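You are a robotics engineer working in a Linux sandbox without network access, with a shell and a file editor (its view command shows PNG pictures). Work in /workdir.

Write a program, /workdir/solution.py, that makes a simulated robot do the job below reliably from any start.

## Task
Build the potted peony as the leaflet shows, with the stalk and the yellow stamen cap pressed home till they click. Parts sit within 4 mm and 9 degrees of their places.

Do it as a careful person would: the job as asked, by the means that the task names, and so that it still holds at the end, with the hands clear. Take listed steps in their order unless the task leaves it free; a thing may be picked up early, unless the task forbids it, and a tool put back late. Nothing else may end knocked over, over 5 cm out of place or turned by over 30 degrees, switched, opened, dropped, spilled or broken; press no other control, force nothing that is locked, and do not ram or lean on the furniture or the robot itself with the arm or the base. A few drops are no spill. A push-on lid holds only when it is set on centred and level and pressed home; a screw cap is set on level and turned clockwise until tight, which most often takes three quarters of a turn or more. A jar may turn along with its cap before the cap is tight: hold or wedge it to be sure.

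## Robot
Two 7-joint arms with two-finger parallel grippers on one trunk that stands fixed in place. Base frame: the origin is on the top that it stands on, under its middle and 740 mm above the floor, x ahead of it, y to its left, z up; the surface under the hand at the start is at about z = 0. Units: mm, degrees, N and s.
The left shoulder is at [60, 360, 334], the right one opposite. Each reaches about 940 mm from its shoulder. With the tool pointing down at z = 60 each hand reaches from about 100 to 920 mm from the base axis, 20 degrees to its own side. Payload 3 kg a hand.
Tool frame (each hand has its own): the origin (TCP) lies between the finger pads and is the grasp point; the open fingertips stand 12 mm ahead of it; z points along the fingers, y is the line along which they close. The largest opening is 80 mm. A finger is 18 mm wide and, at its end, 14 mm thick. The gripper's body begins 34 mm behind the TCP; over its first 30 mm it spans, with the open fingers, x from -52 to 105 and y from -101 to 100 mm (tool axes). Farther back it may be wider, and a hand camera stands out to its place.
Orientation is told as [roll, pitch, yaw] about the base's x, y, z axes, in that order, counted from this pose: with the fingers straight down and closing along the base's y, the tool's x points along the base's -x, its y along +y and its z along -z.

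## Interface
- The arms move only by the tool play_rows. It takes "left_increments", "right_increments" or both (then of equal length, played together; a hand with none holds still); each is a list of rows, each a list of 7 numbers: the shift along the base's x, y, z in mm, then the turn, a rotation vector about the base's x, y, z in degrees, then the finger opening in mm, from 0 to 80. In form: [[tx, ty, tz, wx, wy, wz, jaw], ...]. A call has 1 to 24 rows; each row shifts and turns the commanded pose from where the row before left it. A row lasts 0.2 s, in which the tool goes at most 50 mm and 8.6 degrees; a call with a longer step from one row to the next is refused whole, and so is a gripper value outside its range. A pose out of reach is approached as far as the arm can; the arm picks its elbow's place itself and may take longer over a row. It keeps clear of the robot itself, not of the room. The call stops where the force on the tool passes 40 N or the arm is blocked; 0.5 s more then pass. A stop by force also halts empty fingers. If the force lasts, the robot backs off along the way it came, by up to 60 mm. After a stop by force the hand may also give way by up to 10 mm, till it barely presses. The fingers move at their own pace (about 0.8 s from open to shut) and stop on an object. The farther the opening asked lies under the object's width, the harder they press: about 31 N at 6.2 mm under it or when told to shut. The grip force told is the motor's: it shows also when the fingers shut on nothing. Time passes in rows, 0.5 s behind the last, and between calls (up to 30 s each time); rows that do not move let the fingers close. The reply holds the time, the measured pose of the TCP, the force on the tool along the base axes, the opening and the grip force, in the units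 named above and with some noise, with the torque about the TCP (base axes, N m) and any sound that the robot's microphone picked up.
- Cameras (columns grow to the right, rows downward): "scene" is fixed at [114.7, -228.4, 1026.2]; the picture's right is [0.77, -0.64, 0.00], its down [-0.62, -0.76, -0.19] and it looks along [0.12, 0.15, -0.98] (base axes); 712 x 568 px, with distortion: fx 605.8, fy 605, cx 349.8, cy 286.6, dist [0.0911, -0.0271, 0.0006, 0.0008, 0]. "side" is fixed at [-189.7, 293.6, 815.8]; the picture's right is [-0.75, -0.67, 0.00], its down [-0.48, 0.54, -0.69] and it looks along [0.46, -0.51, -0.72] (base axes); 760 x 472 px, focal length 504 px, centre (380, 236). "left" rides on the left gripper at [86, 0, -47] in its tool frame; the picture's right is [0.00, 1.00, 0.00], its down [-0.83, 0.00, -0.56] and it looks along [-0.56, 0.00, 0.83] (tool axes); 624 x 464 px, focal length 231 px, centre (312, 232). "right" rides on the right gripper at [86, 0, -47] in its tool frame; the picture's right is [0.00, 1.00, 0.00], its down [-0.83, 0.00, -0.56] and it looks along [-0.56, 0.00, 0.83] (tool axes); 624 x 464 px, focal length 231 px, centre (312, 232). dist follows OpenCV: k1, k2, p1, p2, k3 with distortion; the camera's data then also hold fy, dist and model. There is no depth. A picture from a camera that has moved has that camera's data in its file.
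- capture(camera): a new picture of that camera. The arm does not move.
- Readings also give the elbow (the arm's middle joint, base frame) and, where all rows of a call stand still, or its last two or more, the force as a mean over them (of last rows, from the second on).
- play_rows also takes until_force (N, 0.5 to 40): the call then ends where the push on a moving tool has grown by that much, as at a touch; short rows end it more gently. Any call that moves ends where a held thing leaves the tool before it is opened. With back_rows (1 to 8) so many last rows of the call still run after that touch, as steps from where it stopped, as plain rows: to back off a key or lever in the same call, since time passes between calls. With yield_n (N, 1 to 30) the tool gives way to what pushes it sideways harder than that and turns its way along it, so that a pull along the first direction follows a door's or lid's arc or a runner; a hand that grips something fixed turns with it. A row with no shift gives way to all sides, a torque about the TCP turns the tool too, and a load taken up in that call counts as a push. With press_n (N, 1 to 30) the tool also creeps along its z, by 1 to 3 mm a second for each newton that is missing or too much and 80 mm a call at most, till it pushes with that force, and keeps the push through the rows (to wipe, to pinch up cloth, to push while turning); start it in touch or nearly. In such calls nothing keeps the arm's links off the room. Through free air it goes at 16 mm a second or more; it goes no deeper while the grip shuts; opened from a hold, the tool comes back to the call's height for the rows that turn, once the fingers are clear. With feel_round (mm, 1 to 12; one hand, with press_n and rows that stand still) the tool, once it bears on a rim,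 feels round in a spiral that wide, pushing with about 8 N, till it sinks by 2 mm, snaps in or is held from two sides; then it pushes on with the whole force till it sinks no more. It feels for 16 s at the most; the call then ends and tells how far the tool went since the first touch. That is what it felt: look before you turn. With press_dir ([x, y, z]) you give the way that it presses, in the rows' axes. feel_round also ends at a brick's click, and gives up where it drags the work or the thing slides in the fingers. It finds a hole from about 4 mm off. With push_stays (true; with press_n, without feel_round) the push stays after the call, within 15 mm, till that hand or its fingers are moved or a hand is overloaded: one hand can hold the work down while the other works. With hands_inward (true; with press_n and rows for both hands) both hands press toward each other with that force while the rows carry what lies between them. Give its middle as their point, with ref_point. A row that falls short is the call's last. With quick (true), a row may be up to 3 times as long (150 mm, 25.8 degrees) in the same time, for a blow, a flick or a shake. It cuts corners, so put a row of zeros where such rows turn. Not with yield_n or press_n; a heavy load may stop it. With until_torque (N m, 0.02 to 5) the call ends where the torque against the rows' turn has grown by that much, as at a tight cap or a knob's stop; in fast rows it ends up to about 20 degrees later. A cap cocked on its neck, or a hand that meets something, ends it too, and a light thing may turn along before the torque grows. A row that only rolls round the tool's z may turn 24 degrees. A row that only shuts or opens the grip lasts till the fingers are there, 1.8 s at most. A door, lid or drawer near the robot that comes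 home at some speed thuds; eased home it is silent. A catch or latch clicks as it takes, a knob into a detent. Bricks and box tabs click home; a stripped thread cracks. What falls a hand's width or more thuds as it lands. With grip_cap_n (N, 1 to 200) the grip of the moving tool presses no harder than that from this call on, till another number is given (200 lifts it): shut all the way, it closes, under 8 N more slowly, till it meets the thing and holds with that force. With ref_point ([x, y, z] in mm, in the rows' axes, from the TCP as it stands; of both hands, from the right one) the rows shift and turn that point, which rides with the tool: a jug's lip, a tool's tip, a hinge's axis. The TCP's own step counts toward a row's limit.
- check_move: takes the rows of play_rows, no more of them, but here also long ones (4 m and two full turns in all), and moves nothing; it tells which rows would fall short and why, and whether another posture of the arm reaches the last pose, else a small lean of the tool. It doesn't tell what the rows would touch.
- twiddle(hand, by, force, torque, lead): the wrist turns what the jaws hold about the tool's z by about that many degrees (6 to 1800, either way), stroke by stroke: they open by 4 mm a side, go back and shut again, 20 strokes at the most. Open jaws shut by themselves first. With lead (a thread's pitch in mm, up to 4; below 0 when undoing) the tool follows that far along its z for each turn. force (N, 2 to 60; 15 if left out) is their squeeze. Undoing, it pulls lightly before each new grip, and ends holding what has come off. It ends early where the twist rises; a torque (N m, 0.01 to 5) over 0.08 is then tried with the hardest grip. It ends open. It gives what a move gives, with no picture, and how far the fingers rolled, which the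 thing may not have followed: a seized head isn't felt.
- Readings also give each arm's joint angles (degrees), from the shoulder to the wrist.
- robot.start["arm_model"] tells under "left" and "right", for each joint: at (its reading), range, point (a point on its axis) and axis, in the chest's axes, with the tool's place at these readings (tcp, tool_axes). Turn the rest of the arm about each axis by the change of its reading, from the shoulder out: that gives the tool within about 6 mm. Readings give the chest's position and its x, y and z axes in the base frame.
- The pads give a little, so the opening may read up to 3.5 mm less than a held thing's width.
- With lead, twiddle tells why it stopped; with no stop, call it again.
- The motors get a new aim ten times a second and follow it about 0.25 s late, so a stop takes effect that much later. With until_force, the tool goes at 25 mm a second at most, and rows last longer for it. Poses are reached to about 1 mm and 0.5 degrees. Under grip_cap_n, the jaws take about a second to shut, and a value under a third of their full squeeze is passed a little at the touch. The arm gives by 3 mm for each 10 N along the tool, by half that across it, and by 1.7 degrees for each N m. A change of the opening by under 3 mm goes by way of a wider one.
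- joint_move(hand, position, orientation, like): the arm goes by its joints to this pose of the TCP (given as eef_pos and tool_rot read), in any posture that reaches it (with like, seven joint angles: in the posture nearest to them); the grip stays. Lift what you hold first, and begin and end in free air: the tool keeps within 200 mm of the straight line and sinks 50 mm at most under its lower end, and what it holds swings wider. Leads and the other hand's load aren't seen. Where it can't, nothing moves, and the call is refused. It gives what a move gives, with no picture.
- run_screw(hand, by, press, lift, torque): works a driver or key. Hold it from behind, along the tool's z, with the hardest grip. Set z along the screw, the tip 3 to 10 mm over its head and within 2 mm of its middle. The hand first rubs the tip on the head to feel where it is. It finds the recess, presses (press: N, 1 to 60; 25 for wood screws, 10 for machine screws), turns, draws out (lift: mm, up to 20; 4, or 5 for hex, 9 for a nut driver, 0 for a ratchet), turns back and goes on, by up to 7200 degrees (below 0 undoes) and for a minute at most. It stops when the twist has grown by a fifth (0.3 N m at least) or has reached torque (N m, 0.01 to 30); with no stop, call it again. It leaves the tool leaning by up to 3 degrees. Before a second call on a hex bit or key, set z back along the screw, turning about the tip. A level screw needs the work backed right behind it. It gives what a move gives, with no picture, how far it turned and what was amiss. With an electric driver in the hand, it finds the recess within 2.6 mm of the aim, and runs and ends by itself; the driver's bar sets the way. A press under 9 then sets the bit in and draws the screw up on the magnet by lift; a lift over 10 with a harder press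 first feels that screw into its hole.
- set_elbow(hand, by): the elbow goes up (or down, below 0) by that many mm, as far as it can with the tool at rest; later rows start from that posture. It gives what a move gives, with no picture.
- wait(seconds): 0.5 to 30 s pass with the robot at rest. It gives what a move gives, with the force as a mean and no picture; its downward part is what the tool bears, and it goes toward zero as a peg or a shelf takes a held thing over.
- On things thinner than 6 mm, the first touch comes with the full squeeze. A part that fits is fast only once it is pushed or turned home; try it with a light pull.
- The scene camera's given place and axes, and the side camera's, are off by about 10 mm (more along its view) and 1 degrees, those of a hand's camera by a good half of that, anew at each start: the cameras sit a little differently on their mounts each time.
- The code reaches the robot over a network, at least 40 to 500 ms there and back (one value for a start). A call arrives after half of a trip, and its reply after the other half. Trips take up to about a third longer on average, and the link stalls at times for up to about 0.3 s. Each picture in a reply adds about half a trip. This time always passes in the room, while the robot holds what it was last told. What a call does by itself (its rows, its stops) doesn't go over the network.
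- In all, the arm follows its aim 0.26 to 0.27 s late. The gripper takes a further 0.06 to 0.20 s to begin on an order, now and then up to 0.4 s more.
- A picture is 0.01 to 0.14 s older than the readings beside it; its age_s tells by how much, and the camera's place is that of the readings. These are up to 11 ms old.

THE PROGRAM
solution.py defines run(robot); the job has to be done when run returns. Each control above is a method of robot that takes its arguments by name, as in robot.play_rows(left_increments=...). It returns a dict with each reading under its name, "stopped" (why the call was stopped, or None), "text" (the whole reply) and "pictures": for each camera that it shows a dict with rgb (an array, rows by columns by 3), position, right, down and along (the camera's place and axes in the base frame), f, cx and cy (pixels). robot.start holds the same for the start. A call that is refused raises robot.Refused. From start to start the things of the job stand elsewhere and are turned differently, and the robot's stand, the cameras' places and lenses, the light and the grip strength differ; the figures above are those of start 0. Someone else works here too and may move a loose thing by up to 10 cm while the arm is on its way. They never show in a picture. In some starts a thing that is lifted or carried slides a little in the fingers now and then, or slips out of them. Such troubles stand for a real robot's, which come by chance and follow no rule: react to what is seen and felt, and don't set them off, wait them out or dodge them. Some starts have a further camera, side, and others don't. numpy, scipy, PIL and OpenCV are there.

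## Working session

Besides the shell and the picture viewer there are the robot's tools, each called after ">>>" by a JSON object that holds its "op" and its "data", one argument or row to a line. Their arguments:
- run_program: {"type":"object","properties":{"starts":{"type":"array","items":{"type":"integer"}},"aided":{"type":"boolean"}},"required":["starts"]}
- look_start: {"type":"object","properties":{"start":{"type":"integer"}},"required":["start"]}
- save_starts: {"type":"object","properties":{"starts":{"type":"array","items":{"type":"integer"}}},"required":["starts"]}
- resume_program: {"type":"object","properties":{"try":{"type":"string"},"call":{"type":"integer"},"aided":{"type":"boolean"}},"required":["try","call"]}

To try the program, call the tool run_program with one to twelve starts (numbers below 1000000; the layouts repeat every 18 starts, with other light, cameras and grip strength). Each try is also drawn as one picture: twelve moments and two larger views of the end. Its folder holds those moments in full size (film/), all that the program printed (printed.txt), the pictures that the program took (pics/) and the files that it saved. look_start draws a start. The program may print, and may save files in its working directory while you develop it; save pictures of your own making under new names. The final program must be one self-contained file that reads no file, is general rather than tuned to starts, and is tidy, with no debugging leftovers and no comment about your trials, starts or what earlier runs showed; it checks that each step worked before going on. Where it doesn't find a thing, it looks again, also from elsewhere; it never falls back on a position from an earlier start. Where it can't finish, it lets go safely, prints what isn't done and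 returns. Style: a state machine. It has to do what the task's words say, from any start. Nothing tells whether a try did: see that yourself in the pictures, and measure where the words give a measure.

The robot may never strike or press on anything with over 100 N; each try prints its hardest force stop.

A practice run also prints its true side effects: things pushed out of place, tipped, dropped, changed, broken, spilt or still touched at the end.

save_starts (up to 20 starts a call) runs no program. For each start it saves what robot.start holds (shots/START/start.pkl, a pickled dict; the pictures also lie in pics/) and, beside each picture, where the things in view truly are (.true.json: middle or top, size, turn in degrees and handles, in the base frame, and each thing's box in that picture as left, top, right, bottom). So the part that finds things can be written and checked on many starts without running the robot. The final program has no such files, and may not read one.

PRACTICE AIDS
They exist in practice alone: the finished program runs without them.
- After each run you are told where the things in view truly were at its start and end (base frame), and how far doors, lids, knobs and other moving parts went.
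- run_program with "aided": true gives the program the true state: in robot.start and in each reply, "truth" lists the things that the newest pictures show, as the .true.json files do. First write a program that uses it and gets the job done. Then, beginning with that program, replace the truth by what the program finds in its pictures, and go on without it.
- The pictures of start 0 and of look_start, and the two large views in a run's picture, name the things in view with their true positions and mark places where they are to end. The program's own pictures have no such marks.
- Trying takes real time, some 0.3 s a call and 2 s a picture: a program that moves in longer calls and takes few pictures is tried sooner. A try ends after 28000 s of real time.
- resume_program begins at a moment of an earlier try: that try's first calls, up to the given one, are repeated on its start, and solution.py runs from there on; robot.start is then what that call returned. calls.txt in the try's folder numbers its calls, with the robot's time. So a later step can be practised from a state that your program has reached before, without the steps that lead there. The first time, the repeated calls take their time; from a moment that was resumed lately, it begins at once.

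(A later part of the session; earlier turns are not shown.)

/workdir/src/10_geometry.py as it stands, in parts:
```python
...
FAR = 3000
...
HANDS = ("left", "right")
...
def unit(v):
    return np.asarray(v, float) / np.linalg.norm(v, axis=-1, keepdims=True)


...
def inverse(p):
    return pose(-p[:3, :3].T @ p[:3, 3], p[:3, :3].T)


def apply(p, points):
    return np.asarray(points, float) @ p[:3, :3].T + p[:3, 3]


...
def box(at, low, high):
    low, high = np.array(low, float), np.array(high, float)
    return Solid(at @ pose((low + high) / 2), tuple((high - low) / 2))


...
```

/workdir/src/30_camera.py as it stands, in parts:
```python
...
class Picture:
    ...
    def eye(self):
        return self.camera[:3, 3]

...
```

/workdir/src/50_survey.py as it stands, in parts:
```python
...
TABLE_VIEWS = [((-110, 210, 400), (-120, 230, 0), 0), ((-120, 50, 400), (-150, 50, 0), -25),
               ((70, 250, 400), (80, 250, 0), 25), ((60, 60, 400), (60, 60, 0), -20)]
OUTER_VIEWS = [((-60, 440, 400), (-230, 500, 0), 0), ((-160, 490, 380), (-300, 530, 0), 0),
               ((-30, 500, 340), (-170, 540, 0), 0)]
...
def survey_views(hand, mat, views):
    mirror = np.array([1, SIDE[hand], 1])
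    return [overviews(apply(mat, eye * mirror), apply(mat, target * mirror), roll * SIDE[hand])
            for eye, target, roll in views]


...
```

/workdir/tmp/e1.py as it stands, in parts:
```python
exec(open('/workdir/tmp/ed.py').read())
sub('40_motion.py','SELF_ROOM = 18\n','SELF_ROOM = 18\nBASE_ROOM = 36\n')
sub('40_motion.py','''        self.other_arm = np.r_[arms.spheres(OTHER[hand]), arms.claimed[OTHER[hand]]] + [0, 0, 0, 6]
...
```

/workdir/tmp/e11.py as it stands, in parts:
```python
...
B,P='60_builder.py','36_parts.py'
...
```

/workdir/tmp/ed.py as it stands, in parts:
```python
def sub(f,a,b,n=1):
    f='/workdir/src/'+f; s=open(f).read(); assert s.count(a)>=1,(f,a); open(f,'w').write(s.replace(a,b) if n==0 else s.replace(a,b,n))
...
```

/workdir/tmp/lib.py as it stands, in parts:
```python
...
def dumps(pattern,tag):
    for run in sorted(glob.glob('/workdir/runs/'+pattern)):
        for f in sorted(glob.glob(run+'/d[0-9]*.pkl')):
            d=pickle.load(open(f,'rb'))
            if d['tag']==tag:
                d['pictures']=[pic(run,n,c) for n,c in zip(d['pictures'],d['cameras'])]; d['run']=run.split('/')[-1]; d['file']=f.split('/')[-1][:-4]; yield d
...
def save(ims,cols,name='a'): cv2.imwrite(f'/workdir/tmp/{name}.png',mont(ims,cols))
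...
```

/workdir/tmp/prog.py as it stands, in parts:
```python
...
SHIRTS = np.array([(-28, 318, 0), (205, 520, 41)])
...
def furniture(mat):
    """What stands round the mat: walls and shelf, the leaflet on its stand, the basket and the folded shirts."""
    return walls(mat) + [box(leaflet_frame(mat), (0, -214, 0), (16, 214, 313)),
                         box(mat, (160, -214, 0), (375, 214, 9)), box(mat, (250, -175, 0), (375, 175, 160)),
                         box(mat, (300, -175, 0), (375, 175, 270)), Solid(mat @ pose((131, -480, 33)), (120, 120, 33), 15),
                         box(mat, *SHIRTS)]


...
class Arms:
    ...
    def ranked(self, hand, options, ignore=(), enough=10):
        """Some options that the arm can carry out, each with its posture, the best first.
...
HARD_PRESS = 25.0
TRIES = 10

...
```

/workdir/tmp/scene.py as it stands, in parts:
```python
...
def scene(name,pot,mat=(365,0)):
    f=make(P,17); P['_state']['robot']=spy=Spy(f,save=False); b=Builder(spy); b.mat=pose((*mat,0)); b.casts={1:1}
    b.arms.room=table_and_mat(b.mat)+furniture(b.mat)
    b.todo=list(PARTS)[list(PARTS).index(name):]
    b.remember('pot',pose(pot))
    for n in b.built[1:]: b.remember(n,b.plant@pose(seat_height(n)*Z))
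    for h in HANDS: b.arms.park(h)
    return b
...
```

```bash
cd /workdir && sed -n 401,780p src/60_builder.py
```

```text
        self.check_hold()
        arms.slide(hand, near)
        arms.slide(hand, down, 2, until_force=TOUCH)
        self.let_go()
        self.remember(self.name, option.detail, 7)
        arms.way_out[hand] = list(option.onward)
        arms.draw_back(hand)

    def grasp(self, hand, options, place):
        """Brings the fingers round the part in the first of these ways that works, and shuts them."""
        arms = self.arms
        arms.set_jaws(hand, max((option.opening for option in options), default=arms.jaws[hand]))
        option = arms.travel(hand, options)
        arms.set_jaws(hand, option.opening)
        arms.rest(hand)
        shape = overturned(place) and self.kind.underside or self.kind.shape
        if not shape.still_at(arms.capture(hand), place):
            raise Setback("it has moved")
        far, near, taken = option.path
        arms.way_out[hand] = [far]
        arms.settle(hand, near)
        arms.way_out[hand] = [near, far]
        stopped = arms.slide(hand, taken, 5, until_force=TOUCH)
        if np.linalg.norm(difference(arms.tool(hand), taken)[0]) > 3:
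            raise Setback(f"the fingers did not get round it: {stopped}")
        arms.shut(hand, option.detail)
        dbg("  shut", arms.opening(hand), option.detail.width, difference(taken, arms.tool(hand))[0], angle_between(taken[:3, 2], -Z))  #DBG
        if not option.detail.fits(arms.opening(hand)):
            arms.set_jaws(hand, option.opening)
            raise Setback("the fingers did not shut on it")
        self.forget(self.name)
        return option

    # states

    def get_bearings(self):
        """Finds the mat, calibrates the hand cameras on the table and the leaflet, and takes stock of the parts."""
        arms = self.arms
        arms.room = unknown_room()
        pictures = [arms.look(hand, arms.ranked(hand, first_views(hand))) for hand in HANDS]
        self.mat = find_mat(pictures)
        arms.room = table_and_mat(self.mat) + furniture(self.mat) + unseen_parts(self.mat)
        pictures += self.look_round(HANDS, TABLE_VIEWS + LEAFLET_VIEWS)
        arms.mount_error = calibrate(pictures)
        for picture in pictures:
            picture.camera = picture.tool @ LENS @ arms.mount_error[picture.hand]
        self.mat = find_mat(pictures)
        arms.room = table_and_mat(self.mat) + furniture(self.mat)
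        self.casts = {hand: mat_chroma([p for p in pictures if p.hand == hand], self.mat) for hand in HANDS}
        dbg_dump("survey", pictures=pictures, mat=self.mat)  #DBG
        self.take_stock(pictures, self.todo)
        return self.find

    def survey(self):
        """Looks over the table again for the parts that are still loose; if need be, also beyond the arms' bases."""
        pictures = self.look_round(HANDS, TABLE_VIEWS)
        dbg_dump("resurvey", pictures=pictures, mat=self.mat, places=self.places, todo=self.todo)  #DBG
        self.take_stock(pictures, self.todo)
        if self.name not in self.places:
            pictures = self.look_round(HANDS, OUTER_VIEWS)
            dbg_dump("outer", pictures=pictures, mat=self.mat, places=self.places, todo=self.todo)  #DBG
            self.take_stock(pictures, [self.name])
        if self.name in self.places:
            self.released = False
            return self.find
        if self.kind is POT:
            raise Setback("it is nowhere to be seen")
        return self.next_part if self.early else self.check

    def find(self):
        """Measures from close by how the next part lies."""
        if self.name not in self.places:
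            return self.survey
        place, kind = self.places[self.name], self.kind
        self.hand = next(self.hands_from(HANDS[bool(place[1, 3] < 0)]))
        foot = kind.middle(place) * [1, 1, 0] + level_under(self.mat, kind.middle(place)) * Z
        height = 8 if lies(place) else kind.shape.core.points[0, 2]
        pictures = self.look_closely(self.hand, pose(foot + height * Z), (52, 63), [self.name])
        found = locate(kind, pictures, place, foot)
        if found is not None and kind is CAP:
            found = way_round(pictures + self.look_along(found) if lies(found) else pictures, found)
        dbg_dump("find", pictures=pictures, name=self.name, guess=place, found=found)  #DBG
        if found is None:
            self.take_stock(pictures, [self.name])
            if self.setbacks % 2:
                self.forget(self.name)
            raise Setback("it is not where it was seen")
        self.remember(self.name, at_rest(kind, found))
        if kind is not POT:
            can_wait = self.early and (overturned(found) or self.stays_in_reach([self.places[self.name]]))
            return self.next_part if can_wait else self.pick
        return self.level_pot if tilt_of(found) > LEVEL and self.setbacks < TRIES / 2 else self.next_part

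    def level_pot(self):
        """Pushes a pot that leans on the mat's edge onto the mat or off it, with the fingers low on its wall."""
        pot, others, options = self.plant, self.arms.standing_round(["pot"]), []
        overhang = np.clip(MAT_TOP / np.tan(np.radians(tilt_of(pot))), 25, 66)
        for (turned, push), swerve in itertools.product([(180, overhang - 8), (0, 74 - overhang)], (0, 20, -20, 40, -40)):
            frame = pose((*pot[:2, 3], MAT_TOP + 22)) @ turn(Z, azimuth_of(pot[:3, 2]) + turned + swerve)
            way = push / np.cos(np.radians(swerve))
            room = others.clearances(apply(frame, [way * X]), 50.0)
            for lean, roll in itertools.product((18, 25, 35), (0.0, 90.0, 180.0, 270.0)):
                opening, reach = (0.0, 51) if roll % 180 else (30.0, 43)
                slant = turn(Y, -float(lean)) @ pose(rotation=DOWN) @ turn(Z, roll) @ pose(-FINGERTIP * Z)
                path = [frame @ pose((x - reach) * X) @ slant for x in (-35, -28, way)]
                cost = way / 3 - room / 2 + abs(swerve) / 3 - turned / 4 + reach
                options += [Option(cost, path, opening, detail=way * frame[:3, 0])] * int(room > 0)
        if not self.push("pot", options):
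            raise Setback("there is no room to push it level")
        return self.find

    def look_ahead(self):
        """Has a part looked at now if the plant, by the time that the part is wanted, may keep the hands from it."""
        if self.name not in self.places:
            return self.next_part
        kind, place = self.kind, self.places[self.name]
        middle = kind.middle(place) * [1, 1, 0] + MAT_TOP * Z
        guesses = [pose(middle, place[:3, :3])]
        guesses += [on_its_side(kind, middle + kind.radius * Z, azimuth) for azimuth in (0, 60, 120)] * kind.rolls
        return self.next_part if self.stays_in_reach(guesses) else self.find

    def pick(self):
        """Takes the part with a grip in which it can be threaded or, failing that, moved to a better place."""
        arms, place, nearest = self.arms, self.places[self.name], self.hand
        for takings in self.good_takings, self.righting_takings, self.takings, self.cramped_takings:
            for self.hand in self.hands_from(nearest):
                try:
                    option = self.grasp(self.hand, takings(self.hand, place), place)
                except Refusal:
                    continue
                self.hold(option.detail)
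                self.putting_back = Option(250, option.path, option.opening, option.path[-2::-1], place)
                arms.way_out[self.hand] = list(option.onward) or arms.way_out[self.hand]
                arms.draw_back(self.hand)
                self.check_hold()
                return self.deliver
        return self.make_room

    def make_room(self):
        """Pushes a part that neither hand can get at into the open, or else a neighbour or the plant away from it."""
        part = self.kind.middle(self.places[self.name])
        gaps = {name: np.linalg.norm((PARTS[name].middle(place) - part)[:2]) - PARTS[name].radius - 50 * (name == "pot")
                for name, place in self.places.items() if name not in ("stalk", *self.built[1:])}
        for name in sorted(gaps, key=lambda n: (n != self.name, gaps[n])):
            if gaps[name] < 70 and self.setbacks < TRIES and self.push(name, self.pushings(name)):
                return self.find
        raise Setback("neither hand can get at it")

    def deliver(self):
        """Decides where the held part goes."""
        if self.grip.by_the_foot and self.kind.underside:
            return self.hand_over
        stuck = self.setbacks % 5 == 4 and self.kind is not STALK
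        return self.move_aside if self.early or self.grip.by_the_foot or stuck else self.carry

    def hand_over(self):
        """Holds an overturned part out to the other hand, which takes it from its top side."""
        arms, giver, taker, shape = self.arms, self.hand, OTHER[self.hand], self.kind.shape
        arms.park(taker)
        *arms.way_out[giver], held_out = arms.travel(giver, arms.ranked(giver, meetings(giver, self.grip))).path
        arms.slide(giver, held_out)
        self.check_hold()
        place = arms.tool(giver) @ inverse(self.grip.held)
        pictures = self.look_closely(taker, place @ pose(shape.core.points[0] * Z), (self.kind.sight[-1], 52, 63), [])
        place = shape.fit(pictures, turned_about(place, 0, leanings(24, 12)), (8, 8, 8))
        dbg_dump("meet", pictures=pictures, name=self.name, guess=arms.tool(giver) @ inverse(self.grip.held), found=place)  #DBG
        if place is None:
            raise Setback("it is not to be made out in the hand")
        self.remember(self.name, place)
        arms.load[giver] = np.zeros((0, 4))
        try:
            grips = [replace(grip, taken=grip.held) for grip in self.kind.grips]
            option = self.grasp(taker, self.good_takings(taker, place, grips) or self.takings(taker, place, grips), place)
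        finally:
            self.forget(self.name)
            self.hold(self.grip)
        self.let_go()
        self.hand, self.putting_back = taker, None
        self.hold(option.detail)
        arms.draw_back(giver)
        arms.draw_back(taker)
        self.check_hold()
        return self.deliver

    def move_aside(self):
        """Puts the part down so that it can be taken with a better grip."""
        self.arms.park(OTHER[self.hand])
        options = self.puttings()
        load, self.arms.load[self.hand] = self.arms.load[self.hand], np.zeros((0, 4))
        better = (o for o in options if not lies(o.detail) or self.righting_takings(self.hand, o.detail)
                  or self.good_takings(self.hand, o.detail))
        better = list(itertools.islice(better, 4))
        self.arms.load[self.hand] = load
        self.put_down(better or options)
        self.setbacks += 1
        return self.next_part if self.early else self.find if self.setbacks < TRIES else self.finish

    def carry(self):
        """Brings the part over the plant."""
        arms = self.arms
        arms.park(OTHER[self.hand])
        options = self.threadings(self.hand, self.grip)
        if not options:
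            return self.move_aside
        option = arms.travel(self.hand, options)
        arms.rest(self.hand)
        self.check_hold()
        arms.claim(self.hand, option.path + option.onward)
        return self.aim

    def aim(self):
        """The other hand measures the held part and what it is to meet, in the same two pictures if it can."""
        arms, kind, looker, core = self.arms, self.kind, OTHER[self.hand], self.held_shape().core.points
        part = arms.tool(self.hand) @ inverse(self.grip.held)
        centre, mouth = apply(part, core[0] * Z), apply(self.plant, mouth_height(kind) * Z)
        holder, body = arms.spheres(self.hand, loaded=False), Solids(kind.solids(part, 2))
        eyes, steep_eyes = [[(cost + 80 * (1 - share), eye) for cost, eye in eyes_round(pose(centre), np.add(kind.sight, rise))
                             if (share := share_in_sight(eye, apply(part, core), holder)) > 0.35] for rise in (0, 12)]
        on_both = [(cost, eye) for cost, eye in eyes
                   if line_is_free(eye, mouth, body) and share_in_sight(eye, mouth[None], holder)]
        pictures = self.look_twice(looker, on_both, [centre, mouth])
        self.check_hold()
        plant = guide_for(self.name).fit(pictures, [self.plant], (15, 15, 3), 0.3)
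        if plant is None:
            dbg_aim(self, pictures, part, None, plant)  #DBG
            self.move_plant(seek_plant(pictures, self.plant, self.built), 0)
            raise Setback("the plant is not where it was seen")
        found = self.in_hand(pictures)
        while found is None and len(pictures) < 4:
            pictures = self.look_again(looker, pictures, steep_eyes + [(cost + 8, eye) for cost, eye in eyes], [centre])
            self.check_hold()
            found = self.in_hand(pictures)
        dbg_aim(self, pictures, part, found, plant)  #DBG
        self.move_plant(plant, mouth_height(kind))
        if found is None:
            raise Setback("it is not to be made out in the hand")
        self.hold(replace(self.grip, held=inverse(found) @ arms.tool(self.hand)))
        if angle_between(found[:3, 2], part[:3, 2]) > 15:
            raise Setback("it has swung in the fingers")
        return self.thread

    def thread(self):
        """Lines the part up, and lowers it gently as far as the hand has room."""
        arms, hand = self.arms, self.hand
        arms.claim(hand, None)
        level = with_axis(arms.tool(hand) @ inverse(self.grip.held), self.plant[:3, 2])
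        spin = azimuth_of((inverse(self.plant) @ level)[:3, 0])
        if self.kind is SMALL_SPRAY:
            spin = min(self.spins(), key=lambda s: angle_between(heading(s), heading(spin)))
        frame = self.plant @ turn(Z, spin)
        for depth in threading_depths(self.name):
            option = threading(0, self.name, frame, self.grip, depth)
            if arms.can_slide(hand, [arms.tool(hand), *option.path, *option.onward], self.grip.opening):
                break
        else:
            raise Setback("the hand has no room to thread it")
        over, threaded = option.path
        arms.slide(hand, over)
        arms.way_out[hand] = [over]
        arms.settle(hand, between(over, threaded, (HOVER - 6) / (HOVER + depth)))
        self.check_hold()
        home = mouth_height(self.kind) - seat_height(self.name)
        goal = shifted(threaded, -2 * frame[:3, 2]) if depth == home else threaded
        arms.clicked = False
        stopped = arms.slide(hand, goal, 2.5, until_force=TOUCH)
        reached = depth - difference(threaded, arms.tool(hand))[0] @ frame[:3, 2]
        dbg("  threaded", depth, reached, arms.reply[hand + "_force"], arms.opening(hand))  #DBG
        if self.kind in (STALK, CAP) and stopped and reached > 2.5 and not arms.clicked:
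            arms.slide(hand, goal, 2, until_force=PRESS)
        elif reached < min(depth, 10) - 2:
            raise Setback("it did not go on")
        self.check_hold()
        if self.kind is STALK and not arms.clicked:
            raise Setback("it did not click")
        arms.way_out[hand] = list(option.onward)
        self.remember(self.name, frame @ pose(seat_height(self.name) * Z))
        return self.release

    def release(self):
        self.released = True
        self.let_go()
        self.arms.rest(self.hand)
        self.arms.draw_back(self.hand)
        return self.check

    def check(self):
        """Makes sure that the part sits in its place on the plant."""
        kind, seat = self.kind, self.plant @ pose(seat_height(self.name) * Z)
        core = pose(kind.shape.core.points[0] * Z)
        pictures = self.look_closely(next(self.hands_from(OTHER[self.hand])), seat @ core, kind.sight, [self.name, "stalk"])
        found = kind.shape.fit(pictures, [seat], (12, 12, 4) if kind is STALK else (4, 4, 8))
        dbg_dump("check", pictures=pictures, name=self.name, guess=seat, found=found)  #DBG
        if found is None:
            raise Setback("it is not seen in its place")
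        dbg("  seat", apply(inverse(seat), found[:3, 3]), angle_between(found[:3, 2], seat[:3, 2]), azimuth_of(found[:3, 0]))  #DBG
        if kind is STALK:
            self.move_plant(found @ pose(-SOCKET_FLOOR * Z), TIP_HEIGHT)
            seat = self.plant @ pose(SOCKET_FLOOR * Z)
        self.remember(self.name, seat @ turn(Z, azimuth_of((inverse(seat) @ found)[:3, 0])))
        off, _ = difference(seat @ core, found @ core)
        stands_proud = kind is CAP and not (self.presses and self.arms.clicked and off[2] < 1.3)
        if (stands_proud or self.arms.popped) and self.presses < 3:
            return self.press_home
        if np.linalg.norm(off) > 4 or angle_between(found[:3, 2], seat[:3, 2]) > 9:
            raise Setback("it does not sit in its place")
        if kind is CAP and not self.arms.clicked:
            raise Setback("it did not click")
        return self.next_part

    def press_home(self):
        """Pushes with the shut fingers on the cap, or on a stalk that has come loose."""
        arms = self.arms
        top = FINGERTIP + (seat_height(self.name) + CAP.length if self.kind is CAP else TIP_HEIGHT)
        paths = [[self.plant @ turn(Z, spin) @ pose((top + height) * Z, DOWN) for height in (APPROACH, -10)]
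                 for spin in np.arange(0, 360, 30.0)]
        hand = self.hand = next(self.hands_from(self.hand))
        arms.set_jaws(hand, 0)
        options = arms.ranked(hand, [Option(0, path, 0) for path in paths], ["stalk", self.name, self.built[-1]])
        over, pressed = arms.travel(hand, options).path
        arms.way_out[hand] = [over]
        arms.settle(hand, between(over, pressed, 0.6))
        self.presses, arms.popped = self.presses + 1, False
        for force in PRESS, HARD_PRESS:
            arms.slide(hand, pressed, 2, until_force=force)
            dbg("  pressed", difference(pressed, arms.tool(hand))[0], arms.reply[hand + "_force"])  #DBG
        arms.draw_back(hand)
        return self.check

    def next_part(self):
        if (self.early or self.todo).pop(0) == "pot":
            self.early = self.todo[2:]
        self.released = False
        self.setbacks = self.presses = 0
        self.arms.start_afresh()
        return self.look_ahead if self.early else self.find if self.todo else self.finish

    def recover(self):
        """Gets the hand clear and takes the step up again, with a growing liking for other ways to do it."""
        self.setbacks += 1
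        self.arms.whim = 5.0 * self.setbacks
        self.arms.claim(self.hand, None)
        if self.setbacks > TRIES + 3:
            return self.give_up
        if self.grip and not self.holds_part():
            self.let_go()
        for hand in HANDS:
            self.arms.draw_back(hand)
        if self.setbacks > TRIES or not self.todo:
            return self.finish
        if not self.casts:
            return self.get_bearings
        if self.released:
            return self.check if self.setbacks % 3 else self.survey
        if self.grip:
            return self.deliver
        return self.next_part if self.early and self.setbacks > 4 else self.find

    def finish(self):
        """Puts down what is still held, and draws both hands away."""
        if self.grip:
            self.put_down(self.puttings())
        for hand in HANDS:
            self.arms.park(hand)
        print("Not done: " + ", ".join(self.todo) if self.todo else "The peony is built.")
        return None

    def give_up(self):
        """With no way left to plan, lowers what is still held till it touches, and lets go of it there."""
        if self.grip:
            tool = self.arms.tool(self.hand)
            self.arms.slide(self.hand, shifted(tool, -tool[2, 3] * Z), 4, until_force=TOUCH)
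            self.let_go()
            self.arms.slide(self.hand, tool, 5, until_force=BUMP)
        print("Not done:", ", ".join(self.todo) or "drawing the hands back")
        return None


def run(robot):
    Builder(robot).run()
```

```bash
cd /workdir && cat tmp/t_outer.py; echo ------; cat tmp/t_outer2.py; echo -----; cat tmp/t_stock.py; echo ----; cat tmp/lib.py; cat build.py; ls runs | tail -15
```

```text
exec(open('/workdir/tmp/scene.py').read())
P['dbg']=lambda *a:None
for mat in (315,-50),(365,-100),(365,0),(315,0):
  b=scene('calyx',(265,-97,8),mat)
  for eye,target in ((-50,440,400),(-250,520,0)),((-130,500,340),(-300,520,0)),((-180,490,420),(-290,540,0)):
    out=[]
    for roll in (-180,-90,0,90):
      for h in HANDS:
        r=b.arms.ranked(h,survey_views(h,b.mat,[(eye,target,roll)])[0])
        out.append('%d%s:%s'%(roll,h[0],'%d/%.0f'%(len(r),r[0].cost) if r else '-'))
    print(mat,eye,*out)
------
exec(open('/workdir/tmp/lib.py').read())
class FakeArms: 
    def __init__(s): s.things={}
for d in dumps('036_start54','outer'):
    save([label(np.ascontiguousarray(cv2.resize(p.rgb[:,:,::-1],None,fx=.65,fy=.65,interpolation=cv2.INTER_AREA)),p.hand) for p in d['pictures']],3)
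    for name in list(PARTS)[2:]:
        b=Builder.__new__(Builder); b.arms=FakeArms(); b.todo=d['todo']; b.early=[name]; b.mat=d['mat']; b.places={}; b.setbacks=0; b.casts=d['casts']
        for n,p in d['places'].items(): b.remember(n,p)
        print(name); b.take_stock(d['pictures'],[name])
-----
import sys
exec(open('/workdir/tmp/lib.py').read())
dbg=lambda *a:None
class FakeArms: 
    def __init__(s): s.things={}
def builder(mat,pictures):
    b=Builder.__new__(Builder); b.arms=FakeArms(); b.todo=list(PARTS); b.early=[]; b.mat=mat; b.places={}; b.setbacks=0
    b.casts={h:mat_chroma([p for p in pictures if p.hand==h],mat) for h in HANDS}
    return b
for pat in sys.argv[1:]:
  for d in dumps(pat,'survey'):
    b=builder(d['mat'],d['pictures']); t=time.time(); b.take_stock(d['pictures'],b.todo)
    old=pickle.load(open('/workdir/runs/'+d['run']+'/s002.pkl','rb'))['b']['places']
    out=[]
    for n in PARTS:
        if n not in b.places: out.append(n+' MISSING'); continue
        cands=[old[m] for m in old if PARTS[m] is PARTS[n]]
        e=min(np.linalg.norm(b.places[n][:2,3]-c[:2,3]) for c in cands)
        if e>4: out.append('%s %.0f'%(n,e))
    print(d['run'],'%.1fs'%(time.time()-t),out)
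    casts=b.casts
    for r in dumps(d['run'],'resurvey'):
        for sb in (0,1):
            b=builder(r['mat'],d['pictures']); b.todo=r['todo']; b.setbacks=sb
            for n,p in r['places'].items(): b.remember(n,p)
            b.take_stock(r['pictures'],b.todo)
            print('   ',r['file'],sb,b.name,{n:b.places[n][:3,3].round().tolist() if n in b.places else None for n in b.todo})
----
import sys,glob,pickle,time,subprocess
sys.path[:0]=['/workdir/tmp']
from mont import mont
exec(''.join(open(f).read() for f in sorted(glob.glob('/workdir/src/[0-9]*.py')))+'\nif "run" not in globals(): run=None\n'+open('/workdir/src/dev_tail.py').read())
def pic(run,n,camera=None):
    d=pickle.load(open(f'{run}/p{n:03d}.pkl','rb')); p=Picture.__new__(Picture); p.__dict__.update(d); p.rgb=cv2.imdecode(d['png'],1)
    if camera is not None: p.camera=camera
    return p
def dumps(pattern,tag):
    for run in sorted(glob.glob('/workdir/runs/'+pattern)):
        for f in sorted(glob.glob(run+'/d[0-9]*.pkl')):
            d=pickle.load(open(f,'rb'))
            if d['tag']==tag:
                d['pictures']=[pic(run,n,c) for n,c in zip(d['pictures'],d['cameras'])]; d['run']=run.split('/')[-1]; d['file']=f.split('/')[-1][:-4]; yield d
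def label(im,t):
    im=np.ascontiguousarray(im); cv2.putText(im,t,(3,13),0,.42,(0,255,255),1); return im
def zoom(p,X,half=22,size=240,gamma=.7):
    uv=p.project(np.array(X,float)); r=half*p.focal/apply(inverse(p.camera),X)[2]
    M=np.array([[2*r/size,0,uv[0]-r],[0,2*r/size,uv[1]-r]])
    im=cv2.warpAffine(p.rgb[:,:,::-1],M,(size,size),flags=cv2.INTER_CUBIC|cv2.WARP_INVERSE_MAP)
    return (255*(im/255.)**gamma).astype(np.uint8),(lambda q:(q-uv+r)*size/(2*r))
def save(ims,cols,name='a'): cv2.imwrite(f'/workdir/tmp/{name}.png',mont(ims,cols))
def overlay(p,outline,P,half=22,size=240,X=None,text=''):
    X=apply(P,outline.points[0]*Z) if X is None else X
    im,m=zoom(p,X,half,size); im=np.ascontiguousarray(im)
    _,px,_,sh=outline.seen(p,P[None])
    for q in m(px[0][sh[0]]): cv2.circle(im,(int(q[0]*4),int(q[1]*4)),3,(255,0,255) if outline.__dict__.get('c') is None else (0,255,255),-1,shift=2)
    return label(im,text)
def tpose(t,h):
    c=np.array(t['centre'],float)
    if 'spray' in t['name']: c-=heading(t['yaw'])*(17 if 'large' in t['name'] else 12)
    c[2]=t['foot_top_z'][0]
    return pose(c)@turn(Z,float(t['yaw']))
import sys,glob,re
mode=sys.argv[1]
extra=sys.argv[2:]
files=sorted(glob.glob('/workdir/src/[0-9]*.py'))
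s=''.join(open(f).read() for f in files)
if mode=='final':
    s=''.join(l for l in s.splitlines(True) if not l.rstrip().endswith('#DBG'))
    open('/workdir/solution.py','w').write(s.rstrip('\n')+'\n')
elif mode=='after':
    s+=open('/workdir/src/dev_tail.py').read()+''.join(open(f).read() for f in extra)
    open('/workdir/solution.py','w').write(s)
else:
    s+=''.join(open(f).read() for f in extra)+open('/workdir/src/dev_tail.py').read()
    open('/workdir/solution.py' if mode=='dev' else '/workdir/tmp/prog.py','w').write(s)
compile(s,'solution','exec')
028_start69
029_start30
029_start48
030_start48
030_start54
031_start0
031_start12
032_start5
033_start5
034_start5
035_start5
036_start54
037_start22
038_start54
039_start54
```

View /workdir/tmp/a.png

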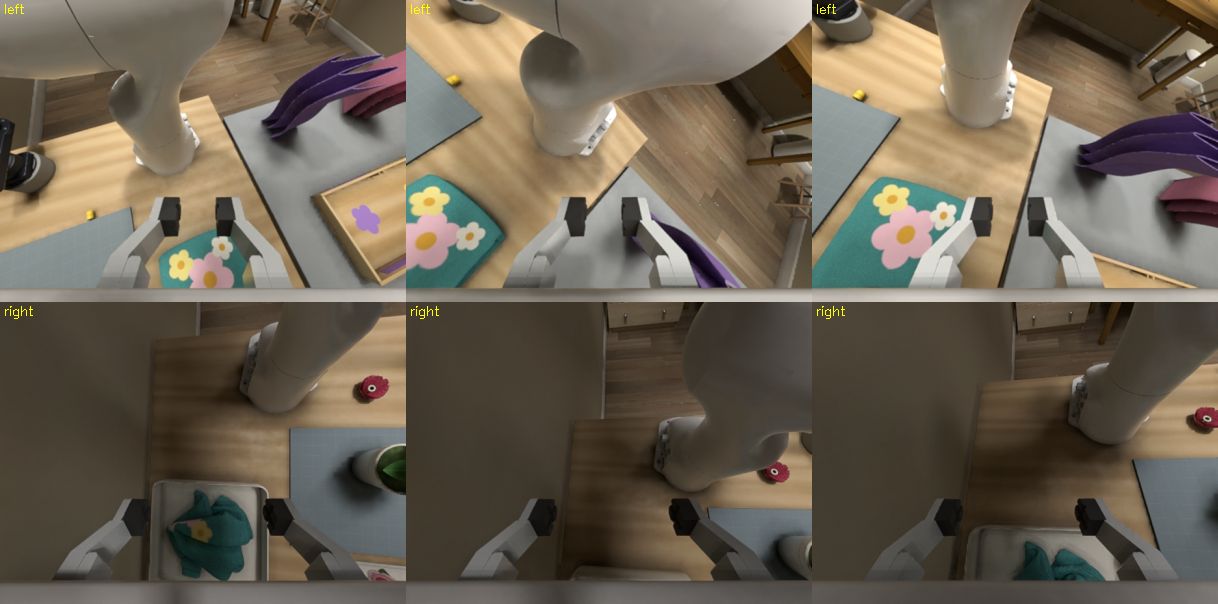

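```bash
cd /workdir && cat > tmp/t_edge.py <<'E'
exec(open('/workdir/tmp/lib.py').read())
d=next(dumps('036_start54','outer')); P=d['pictures']; M=inverse(d['mat'])
print(d['mat'][:3,3], [p.eye.round() for p in P])
def ray(p,u,v):
    r=np.array([(u/.65-312)/p.focal,(v/.65-232)/p.focal,1]); return p.eye,unit(p.camera[:3,:3]@r)
def tri(*rs):
    A=sum(np.eye(3)-np.outer(r,r) for e,r in rs); b=sum((np.eye(3)-np.outer(r,r))@e for e,r in rs); return np.linalg.solve(A,b)
for n,a,b in [('purple base',(272,128),(268,155)),('grey corner',(222,118),(235,115)),('wood corner',(212,97),(240,88)),('pink base',(345,105),(352,205))]:
    print(n,apply(M,tri(ray(P[0],*a),ray(P[2],*b))).round())
save([np.ascontiguousarray(p.rgb[:,:,::-1]) for p in (P[0],P[2])],2)
E
OMP_NUM_THREADS=1 python3 tmp/t_edge.py
```

```text
[315. -50.   0.] [array([260., 391., 401.]), array([157., 445., 383.]), array([289., 454., 342.]), array([ 258., -491.,  408.]), array([ 160., -541.,  437.]), array([ 290., -552.,  346.])]
purple base [-197.  686.   59.]
grey corner [-313.  600.   -2.]
wood corner [-361.  581.   51.]
pink base [-545. 2155. -803.]
```

View /workdir/tmp/a.png

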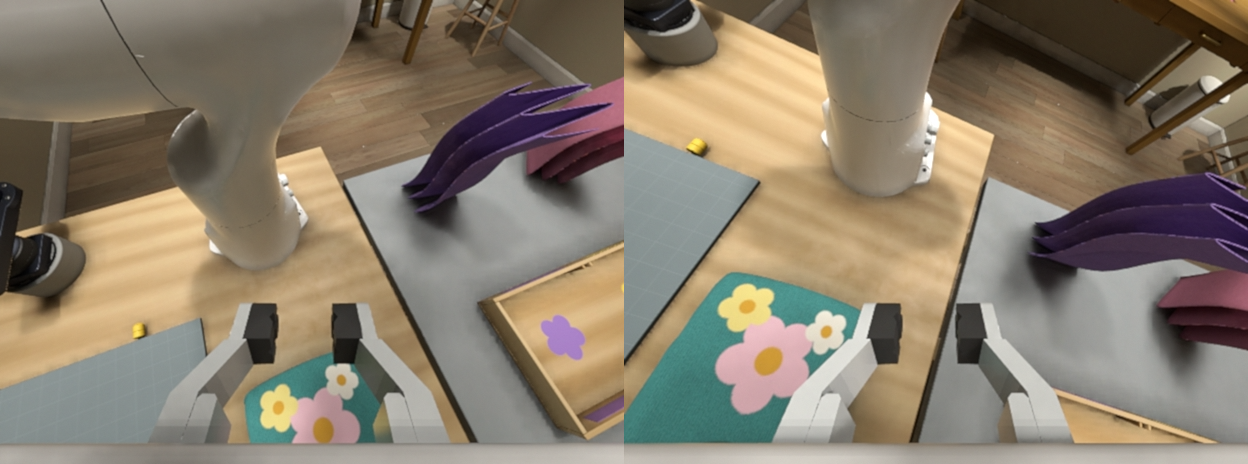

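```bash
cd /workdir && cat >> tmp/t_edge.py <<'E'
for n,a,b in [('t1',(520,84),(583,173)),('t2',(527,107),(581,203)),('t3',(520,137),(579,238)),('b3',(417,211),(409,254)),('corner',(345,181),(363,180)),('wood',(321,148),(369,135))]:
    print(n,apply(M,tri(ray(P[0],*np.array(a)*.65),ray(P[2],*np.array(b)*.65))).round())
E
OMP_NUM_THREADS=1 python3 tmp/t_edge.py | tail -6; cat tmp/scene.py | head -60
```

```text
t1 [-198.  707.  247.]
t2 [-181.  718.  234.]
t3 [-163.  730.  213.]
b3 [-197.  716.   -2.]
corner [-312.  607.   -4.]
wood [-403.  588.   13.]
"""a builder in a made-up state, on the kinematic stand-in"""
import sys,time,numpy as np
sys.path.insert(0,'/workdir/tmp')
from fake import make
P={}; exec(open('/workdir/tmp/prog.py').read(),P); globals().update({k:v for k,v in P.items() if not k.startswith('__')})
def scene(name,pot,mat=(365,0)):
    f=make(P,17); P['_state']['robot']=spy=Spy(f,save=False); b=Builder(spy); b.mat=pose((*mat,0)); b.casts={1:1}
    b.arms.room=table_and_mat(b.mat)+furniture(b.mat)
    b.todo=list(PARTS)[list(PARTS).index(name):]
    b.remember('pot',pose(pot))
    for n in b.built[1:]: b.remember(n,b.plant@pose(seat_height(n)*Z))
    for h in HANDS: b.arms.park(h)
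    return b
def load(path):
    import pickle
    d=pickle.load(open(path,'rb')); f=make(P,17); P['_state']['robot']=spy=Spy(f,save=False); b=Builder(spy)
    for k,v in d['b'].items(): setattr(b,k,Grip(**v['grip']) if isinstance(v,dict) and 'grip' in v else Option(**v['option']) if isinstance(v,dict) and 'option' in v else v)
    for k,v in d['arms'].items(): setattr(b.arms,k,v)
    b.arms.things={n:[Solid(**s) for s in ss] for n,ss in d['things'].items()}
    b.arms.room=table_and_mat(b.mat)+furniture(b.mat)
    for h in HANDS: f.q[h]=np.array(d['reply'][h+'_joint angles']); f.op[h]=d['reply'][h+'_opening']
    if "pot" in b.places: b.remember("pot",b.plant)
    b.arms.reply=f.reply(); print('state',d['state'],[b.name],b.hand,'setbacks',b.setbacks)
    return b
def why(b,hand,options,ignore=()):
    from collections import Counter
    pl=Planner(b.arms,hand); S=Solids(b.arms.solids(ignore)); out=Counter(); best={}
    named=[('stand',s) for s in robot_stand()]+[('room%d'%i,s) for i,s in enumerate(b.arms.room)]+[(n,s) for n,ss in b.arms.things.items() for s in ss]
    def culprit(tools,sp,ign):
        c=sp[:,:3]@np.array(tools)[:,:3,:3].transpose(0,2,1)+np.array(tools)[:,None,:3,3]
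        return min([(sphere_clearances(pl.robot,c,sp[:,3]).min(),'otherarm')]+[(Solids([s]).clearances(c,sp[:,3]).min(),n) for n,s in named if n not in ign])
    for o in options:
        steps=along(o.path); loaded=b.arms.on_tool(hand,o.opening)
        g=pl.hand_gaps(steps,hand_balls(o.opening),S).min() if steps else 45
        if g<SNUG: k='slide:'+culprit(steps,hand_balls(o.opening),ignore)[1]
        elif (g:=pl.hand_gaps(o.path[:1],loaded,pl.solids)[0])<(5 if steps else VIEW_ROOM): k='start:'+culprit(o.path[:1],loaded,())[1]
        elif not len(ps:=pl.arm.solutions(o.path[0])): k='noIK'
        elif (g:=pl.gaps(ps,loaded,pl.solids).max())<4: k='armgap'
        elif pl.with_posture(o,S) is None: k='glide'
        else: k='OK'
        out[k]+=1; best[k]=max(best.get(k,-99),g)
        if k=='armgap' and g>-8:
            q=ps[pl.gaps(ps,loaded,pl.solids).argmax()]; c,r,l=pl.arm.body(q,loaded); m=l>=2; print('      armgap %.1f'%g,q.round(),'solids %.0f other %.0f'%(pl.solids.clearances(c[:,m],r[m]+ARM_ROOM*(l[m]<7))[0],sphere_clearances(pl.robot,c[:,m],r[m])[0])) if out[k]%5==1 else 0
    print('  ',hand,len(options),{k:(v,round(float(best[k]),1)) for k,v in out.items()})
def why_pick(b):
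    r=b.arms.ranked
    for h in HANDS:
        b.arms.park(OTHER[h]); b.arms.ranked=lambda hand,options,ignore=(),enough=10: why(b,hand,options,ignore)
        b.takings(h,b.places[b.name]); b.arms.ranked=r
```

```bash
cd /workdir && cat > tmp/e.py <<'E'
exec(open('/workdir/tmp/ed.py').read())
sub('40_motion','''    """What stands round the mat: walls and shelf, the leaflet on its stand, the basket and the folded shirts."""
''','''    """What stands round the mat: walls and shelf, the leaflet's stand, the basket, the shirts and the next table."""
''')
sub('40_motion','''                         box(mat, *SHIRTS)]''','''                         box(mat, *SHIRTS), box(mat, (-FAR, 660, 0), (FAR, FAR, 330))]''')
sub('60_builder','TRIES = 10','TRIES = 16')
E
cat tmp/ed.py; python3 tmp/e.py && python3 build.py lib && cat > tmp/t_outer.py <<'E'
exec(open('/workdir/tmp/scene.py').read())
P['dbg']=lambda *a:None
for mat in (315,-50),(365,-100),(310,-100),(365,100),(315,0):
  b=scene('calyx',(265,-97,8),mat)
  out=[]
  for h in HANDS:
    for o in survey_views(h,b.mat,OUTER_VIEWS+TABLE_VIEWS):
        r=b.arms.ranked(h,o)
        out.append('%s:%s'%(h[0],'%d/%.0f'%(len(r),r[0].cost) if r else '-'))
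  print(mat,*out)
E
export OMP_NUM_THREADS=1; (python3 tmp/t_outer.py 2>&1 | tail -8) & (timeout 550 python3 tmp/t_stock.py '028_*' '023_*' '030_*' 2>&1 | cut -c1-260 | tail -50); wait
```

```text
def sub(f,a,b,n=1):
    f='/workdir/src/'+f; s=open(f).read(); assert s.count(a)>=1,(f,a); open(f,'w').write(s.replace(a,b) if n==0 else s.replace(a,b,n))
def cut(f,a,b,new):
    f='/workdir/src/'+f; s=open(f).read(); i=s.index(a); j=s.index(b,i) if b else len(s); open(f,'w').write(s[:i]+new+s[j:])
(365, -100) (-130, 500, 340) -180l:4/51 -180r:8/53 -90l:10/27 -90r:10/28 0l:10/5 0r:10/14 90l:10/18 90r:-
(365, -100) (-180, 490, 420) -180l:1/93 -180r:8/50 -90l:9/33 -90r:10/33 0l:10/6 0r:10/6 90l:10/30 90r:8/39
(365, 0) (-50, 440, 400) -180l:10/32 -180r:10/56 -90l:10/12 -90r:10/12 0l:10/8 0r:10/6 90l:10/5 90r:10/9
(365, 0) (-130, 500, 340) -180l:10/33 -180r:1/109 -90l:10/30 -90r:10/30 0l:10/5 0r:10/10 90l:10/6 90r:-
(365, 0) (-180, 490, 420) -180l:10/46 -180r:1/114 -90l:10/31 -90r:10/32 0l:10/4 0r:10/4 90l:10/12 90r:5/37
(315, 0) (-50, 440, 400) -180l:10/40 -180r:10/51 -90l:10/20 -90r:10/20 0l:10/4 0r:10/4 90l:10/5 90r:10/16
(315, 0) (-130, 500, 340) -180l:9/38 -180r:- -90l:6/39 -90r:6/39 0l:10/9 0r:10/13 90l:10/9 90r:-
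(315, 0) (-180, 490, 420) -180l:10/52 -180r:- -90l:5/50 -90r:5/49 0l:10/17 0r:8/18 90l:10/20 90r:5/46
    d026 1 medium petal ring {'medium petal ring': [166.0, 96.0, 4.0], 'small petal ring': [84.0, -154.0, 4.0], 'stamen cap': [112.0, 232.0, 4.0]}
    d028 0 medium petal ring {'medium petal ring': [430.0, 50.0, 4.0], 'small petal ring': [84.0, -154.0, 4.0], 'stamen cap': [112.0, 232.0, 4.0]}
    d028 1 medium petal ring {'medium petal ring': [430.0, 50.0, 4.0], 'small petal ring': [84.0, -154.0, 4.0], 'stamen cap': [112.0, 232.0, 4.0]}
    d033 0 small petal ring {'small petal ring': [400.0, 246.0, 4.0], 'stamen cap': [112.0, 232.0, 4.0]}
    d033 1 small petal ring {'small petal ring': [400.0, 246.0, 4.0], 'stamen cap': [112.0, 232.0, 4.0]}
028_start58 13.5s []
    d009 0 large leaf spray {'large leaf spray': [310.0, 266.0, 4.0], 'lower sleeve': [260.0, 196.0, 4.0], 'small leaf spray': [66.0, 210.0, 4.0], 'upper sleeve': [108.0, -12.0, 4.0], 'calyx': [186.0, 140.0, 4.0], 'large petal ring': [346.0, -156.0, 4.0], 'med
    d009 1 large leaf spray {'large leaf spray': [310.0, 266.0, 4.0], 'lower sleeve': [260.0, 196.0, 4.0], 'small leaf spray': [66.0, 210.0, 4.0], 'upper sleeve': [108.0, -12.0, 4.0], 'calyx': [186.0, 140.0, 4.0], 'large petal ring': [346.0, -156.0, 4.0], 'med
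028_start69 9.6s []
    d039 0 stamen cap {'stamen cap': [358.0, -248.0, 4.0]}
    d039 1 stamen cap {'stamen cap': [358.0, -248.0, 4.0]}
023_start40 9.8s []
023_start42 10.9s ['stamen cap MISSING']
    d011 0 lower sleeve {'lower sleeve': [168.0, 74.0, 4.0], 'small leaf spray': [278.0, 338.0, 4.0], 'upper sleeve': [280.0, -152.0, 4.0], 'calyx': [174.0, 242.0, 4.0], 'large petal ring': [436.0, -40.0, 4.0], 'medium petal ring': [172.0, -208.0, 4.0], 'small
    d011 1 lower sleeve {'lower sleeve': [168.0, 74.0, 4.0], 'small leaf spray': [278.0, 338.0, 4.0], 'upper sleeve': [280.0, -152.0, 4.0], 'calyx': [174.0, 242.0, 4.0], 'large petal ring': [436.0, -40.0, 4.0], 'medium petal ring': [172.0, -208.0, 4.0], 'small
    d036 0 stamen cap {'stamen cap': [220.0, -212.0, 4.0]}
    d036 1 stamen cap {'stamen cap': [220.0, -212.0, 4.0]}
023_start46 11.2s []
023_start47 9.0s []
023_start48 9.2s []
023_start49 8.6s []
023_start50 10.6s []
023_start52 9.6s []
023_start53 9.4s []
030_start48 9.4s []
    d019 0 calyx {'calyx': [64.0, -632.0, 4.0], 'large petal ring': [378.0, -252.0, 4.0], 'medium petal ring': [188.0, -338.0, 4.0], 'small petal ring': [206.0, -232.0, 4.0], 'stamen cap': [434.0, -370.0, 4.0]}
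    d019 1 calyx {'calyx': [64.0, -632.0, 4.0], 'large petal ring': [378.0, -252.0, 4.0], 'medium petal ring': [188.0, -338.0, 4.0], 'small petal ring': [206.0, -232.0, 4.0], 'stamen cap': [434.0, -370.0, 4.0]}
    d021 0 calyx {'calyx': [66.0, -634.0, 4.0], 'large petal ring': [378.0, -252.0, 4.0], 'medium petal ring': [188.0, -338.0, 4.0], 'small petal ring': [206.0, -232.0, 4.0], 'stamen cap': [436.0, -372.0, 4.0]}
    d021 1 calyx {'calyx': [66.0, -634.0, 4.0], 'large petal ring': [378.0, -252.0, 4.0], 'medium petal ring': [188.0, -338.0, 4.0], 'small petal ring': [206.0, -232.0, 4.0], 'stamen cap': [436.0, -372.0, 4.0]}
    d023 0 calyx {'calyx': [62.0, -632.0, 4.0], 'large petal ring': [378.0, -252.0, 4.0], 'medium petal ring': [186.0, -338.0, 4.0], 'small petal ring': [206.0, -232.0, 4.0], 'stamen cap': [434.0, -370.0, 4.0]}
    d023 1 calyx {'calyx': [62.0, -632.0, 4.0], 'large petal ring': [378.0, -252.0, 4.0], 'medium petal ring': [186.0, -338.0, 4.0], 'small petal ring': [206.0, -232.0, 4.0], 'stamen cap': [434.0, -370.0, 4.0]}
    d025 0 calyx {'calyx': [62.0, -630.0, 4.0], 'large petal ring': [378.0, -252.0, 4.0], 'medium petal ring': [188.0, -338.0, 4.0], 'small petal ring': [206.0, -232.0, 4.0], 'stamen cap': [434.0, -370.0, 4.0]}
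    d025 1 calyx {'calyx': [62.0, -630.0, 4.0], 'large petal ring': [378.0, -252.0, 4.0], 'medium petal ring': [188.0, -338.0, 4.0], 'small petal ring': [206.0, -232.0, 4.0], 'stamen cap': [434.0, -370.0, 4.0]}
    d027 0 calyx {'calyx': [62.0, -630.0, 4.0], 'large petal ring': [378.0, -252.0, 4.0], 'medium petal ring': [188.0, -340.0, 4.0], 'small petal ring': [206.0, -232.0, 4.0], 'stamen cap': [434.0, -370.0, 4.0]}
    d027 1 calyx {'calyx': [62.0, -630.0, 4.0], 'large petal ring': [378.0, -252.0, 4.0], 'medium petal ring': [188.0, -340.0, 4.0], 'small petal ring': [206.0, -232.0, 4.0], 'stamen cap': [434.0, -370.0, 4.0]}
    d029 0 calyx {'calyx': [62.0, -632.0, 4.0], 'large petal ring': [378.0, -252.0, 4.0], 'medium petal ring': [188.0, -338.0, 4.0], 'small petal ring': [206.0, -232.0, 4.0], 'stamen cap': [434.0, -368.0, 4.0]}
    d029 1 calyx {'calyx': [62.0, -632.0, 4.0], 'large petal ring': [378.0, -252.0, 4.0], 'medium petal ring': [188.0, -338.0, 4.0], 'small petal ring': [206.0, -232.0, 4.0], 'stamen cap': [434.0, -368.0, 4.0]}
    d031 0 calyx {'calyx': [64.0, -632.0, 4.0], 'large petal ring': [378.0, -252.0, 4.0], 'medium petal ring': [186.0, -338.0, 4.0], 'small petal ring': [206.0, -232.0, 4.0], 'stamen cap': [434.0, -370.0, 4.0]}
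    d031 1 calyx {'calyx': [64.0, -632.0, 4.0], 'large petal ring': [378.0, -252.0, 4.0], 'medium petal ring': [186.0, -338.0, 4.0], 'small petal ring': [206.0, -232.0, 4.0], 'stamen cap': [434.0, -370.0, 4.0]}
    d033 0 calyx {'calyx': [62.0, -626.0, 4.0], 'large petal ring': [378.0, -252.0, 4.0], 'medium petal ring': [186.0, -338.0, 4.0], 'small petal ring': [208.0, -232.0, 4.0], 'stamen cap': [434.0, -370.0, 4.0]}
    d033 1 calyx {'calyx': [62.0, -626.0, 4.0], 'large petal ring': [378.0, -252.0, 4.0], 'medium petal ring': [186.0, -338.0, 4.0], 'small petal ring': [208.0, -232.0, 4.0], 'stamen cap': [434.0, -370.0, 4.0]}
    d035 0 calyx {'calyx': [64.0, -634.0, 4.0], 'large petal ring': [378.0, -252.0, 4.0], 'medium petal ring': [186.0, -338.0, 4.0], 'small petal ring': [206.0, -232.0, 4.0], 'stamen cap': [434.0, -370.0, 4.0]}
    d035 1 calyx {'calyx': [64.0, -634.0, 4.0], 'large petal ring': [378.0, -252.0, 4.0], 'medium petal ring': [186.0, -338.0, 4.0], 'small petal ring': [206.0, -232.0, 4.0], 'stamen cap': [434.0, -370.0, 4.0]}
    d037 0 calyx {'calyx': [66.0, -632.0, 4.0], 'large petal ring': [378.0, -252.0, 4.0], 'medium petal ring': [186.0, -338.0, 4.0], 'small petal ring': [206.0, -232.0, 4.0], 'stamen cap': [434.0, -370.0, 4.0]}
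    d037 1 calyx {'calyx': [66.0, -632.0, 4.0], 'large petal ring': [378.0, -252.0, 4.0], 'medium petal ring': [186.0, -338.0, 4.0], 'small petal ring': [206.0, -232.0, 4.0], 'stamen cap': [434.0, -370.0, 4.0]}
030_start54 11.1s []
    d016 0 small leaf spray {'small leaf spray': [-6.0, -142.0, 4.0], 'upper sleeve': [156.0, 52.0, 4.0], 'calyx': [252.0, 50.0, 4.0], 'large petal ring': [296.0, -320.0, 4.0], 'medium petal ring': [114.0, -34.0, 4.0], 'small petal ring': [86.0, -154.0, 4.0], 
    d016 1 small leaf spray {'small leaf spray': [-6.0, -142.0, 4.0], 'upper sleeve': [156.0, 52.0, 4.0], 'calyx': [252.0, 50.0, 4.0], 'large petal ring': [296.0, -320.0, 4.0], 'medium petal ring': [114.0, -34.0, 4.0], 'small petal ring': [86.0, -154.0, 4.0], 
    d025 0 calyx {'calyx': [292.0, 50.0, 4.0], 'large petal ring': [296.0, -318.0, 4.0], 'medium petal ring': [114.0, -34.0, 4.0], 'small petal ring': [86.0, -154.0, 4.0], 'stamen cap': [162.0, 134.0, 4.0]}
    d025 1 calyx {'calyx': [292.0, 50.0, 4.0], 'large petal ring': [296.0, -318.0, 4.0], 'medium petal ring': [114.0, -34.0, 4.0], 'small petal ring': [86.0, -154.0, 4.0], 'stamen cap': [162.0, 134.0, 4.0]}Traceback (most recent call last):
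  File "/workdir/tmp/e.py", line 2, in <module>
    sub('40_motion','''    """What stands round the mat: walls and shelf, the leaflet on its stand, the basket and the folded shirts."""
    ~~~^^^^^^^^^^^^^^^^^^^^^^^^^^^^^^^^^^^^^^^^^^^^^^^^^^^^^^^^^^^^^^^^^^^^^^^^^^^^^^^^^^^^^^^^^^^^^^^^^^^^^^^^^^^^^^^^^^^^^^^^^^^^^^^^^
    ''','''    """What stands round the mat: walls and shelf, the leaflet's stand, the basket, the shirts and the next table."""
    ^^^^^^^^^^^^^^^^^^^^^^^^^^^^^^^^^^^^^^^^^^^^^^^^^^^^^^^^^^^^^^^^^^^^^^^^^^^^^^^^^^^^^^^^^^^^^^^^^^^^^^^^^^^^^^^^^^^^^^^^^^^^
    ''')
    ^^^^
  File "<string>", line 2, in sub
FileNotFoundError: [Errno 2] No such file or directory: '/workdir/src/40_motion'
```

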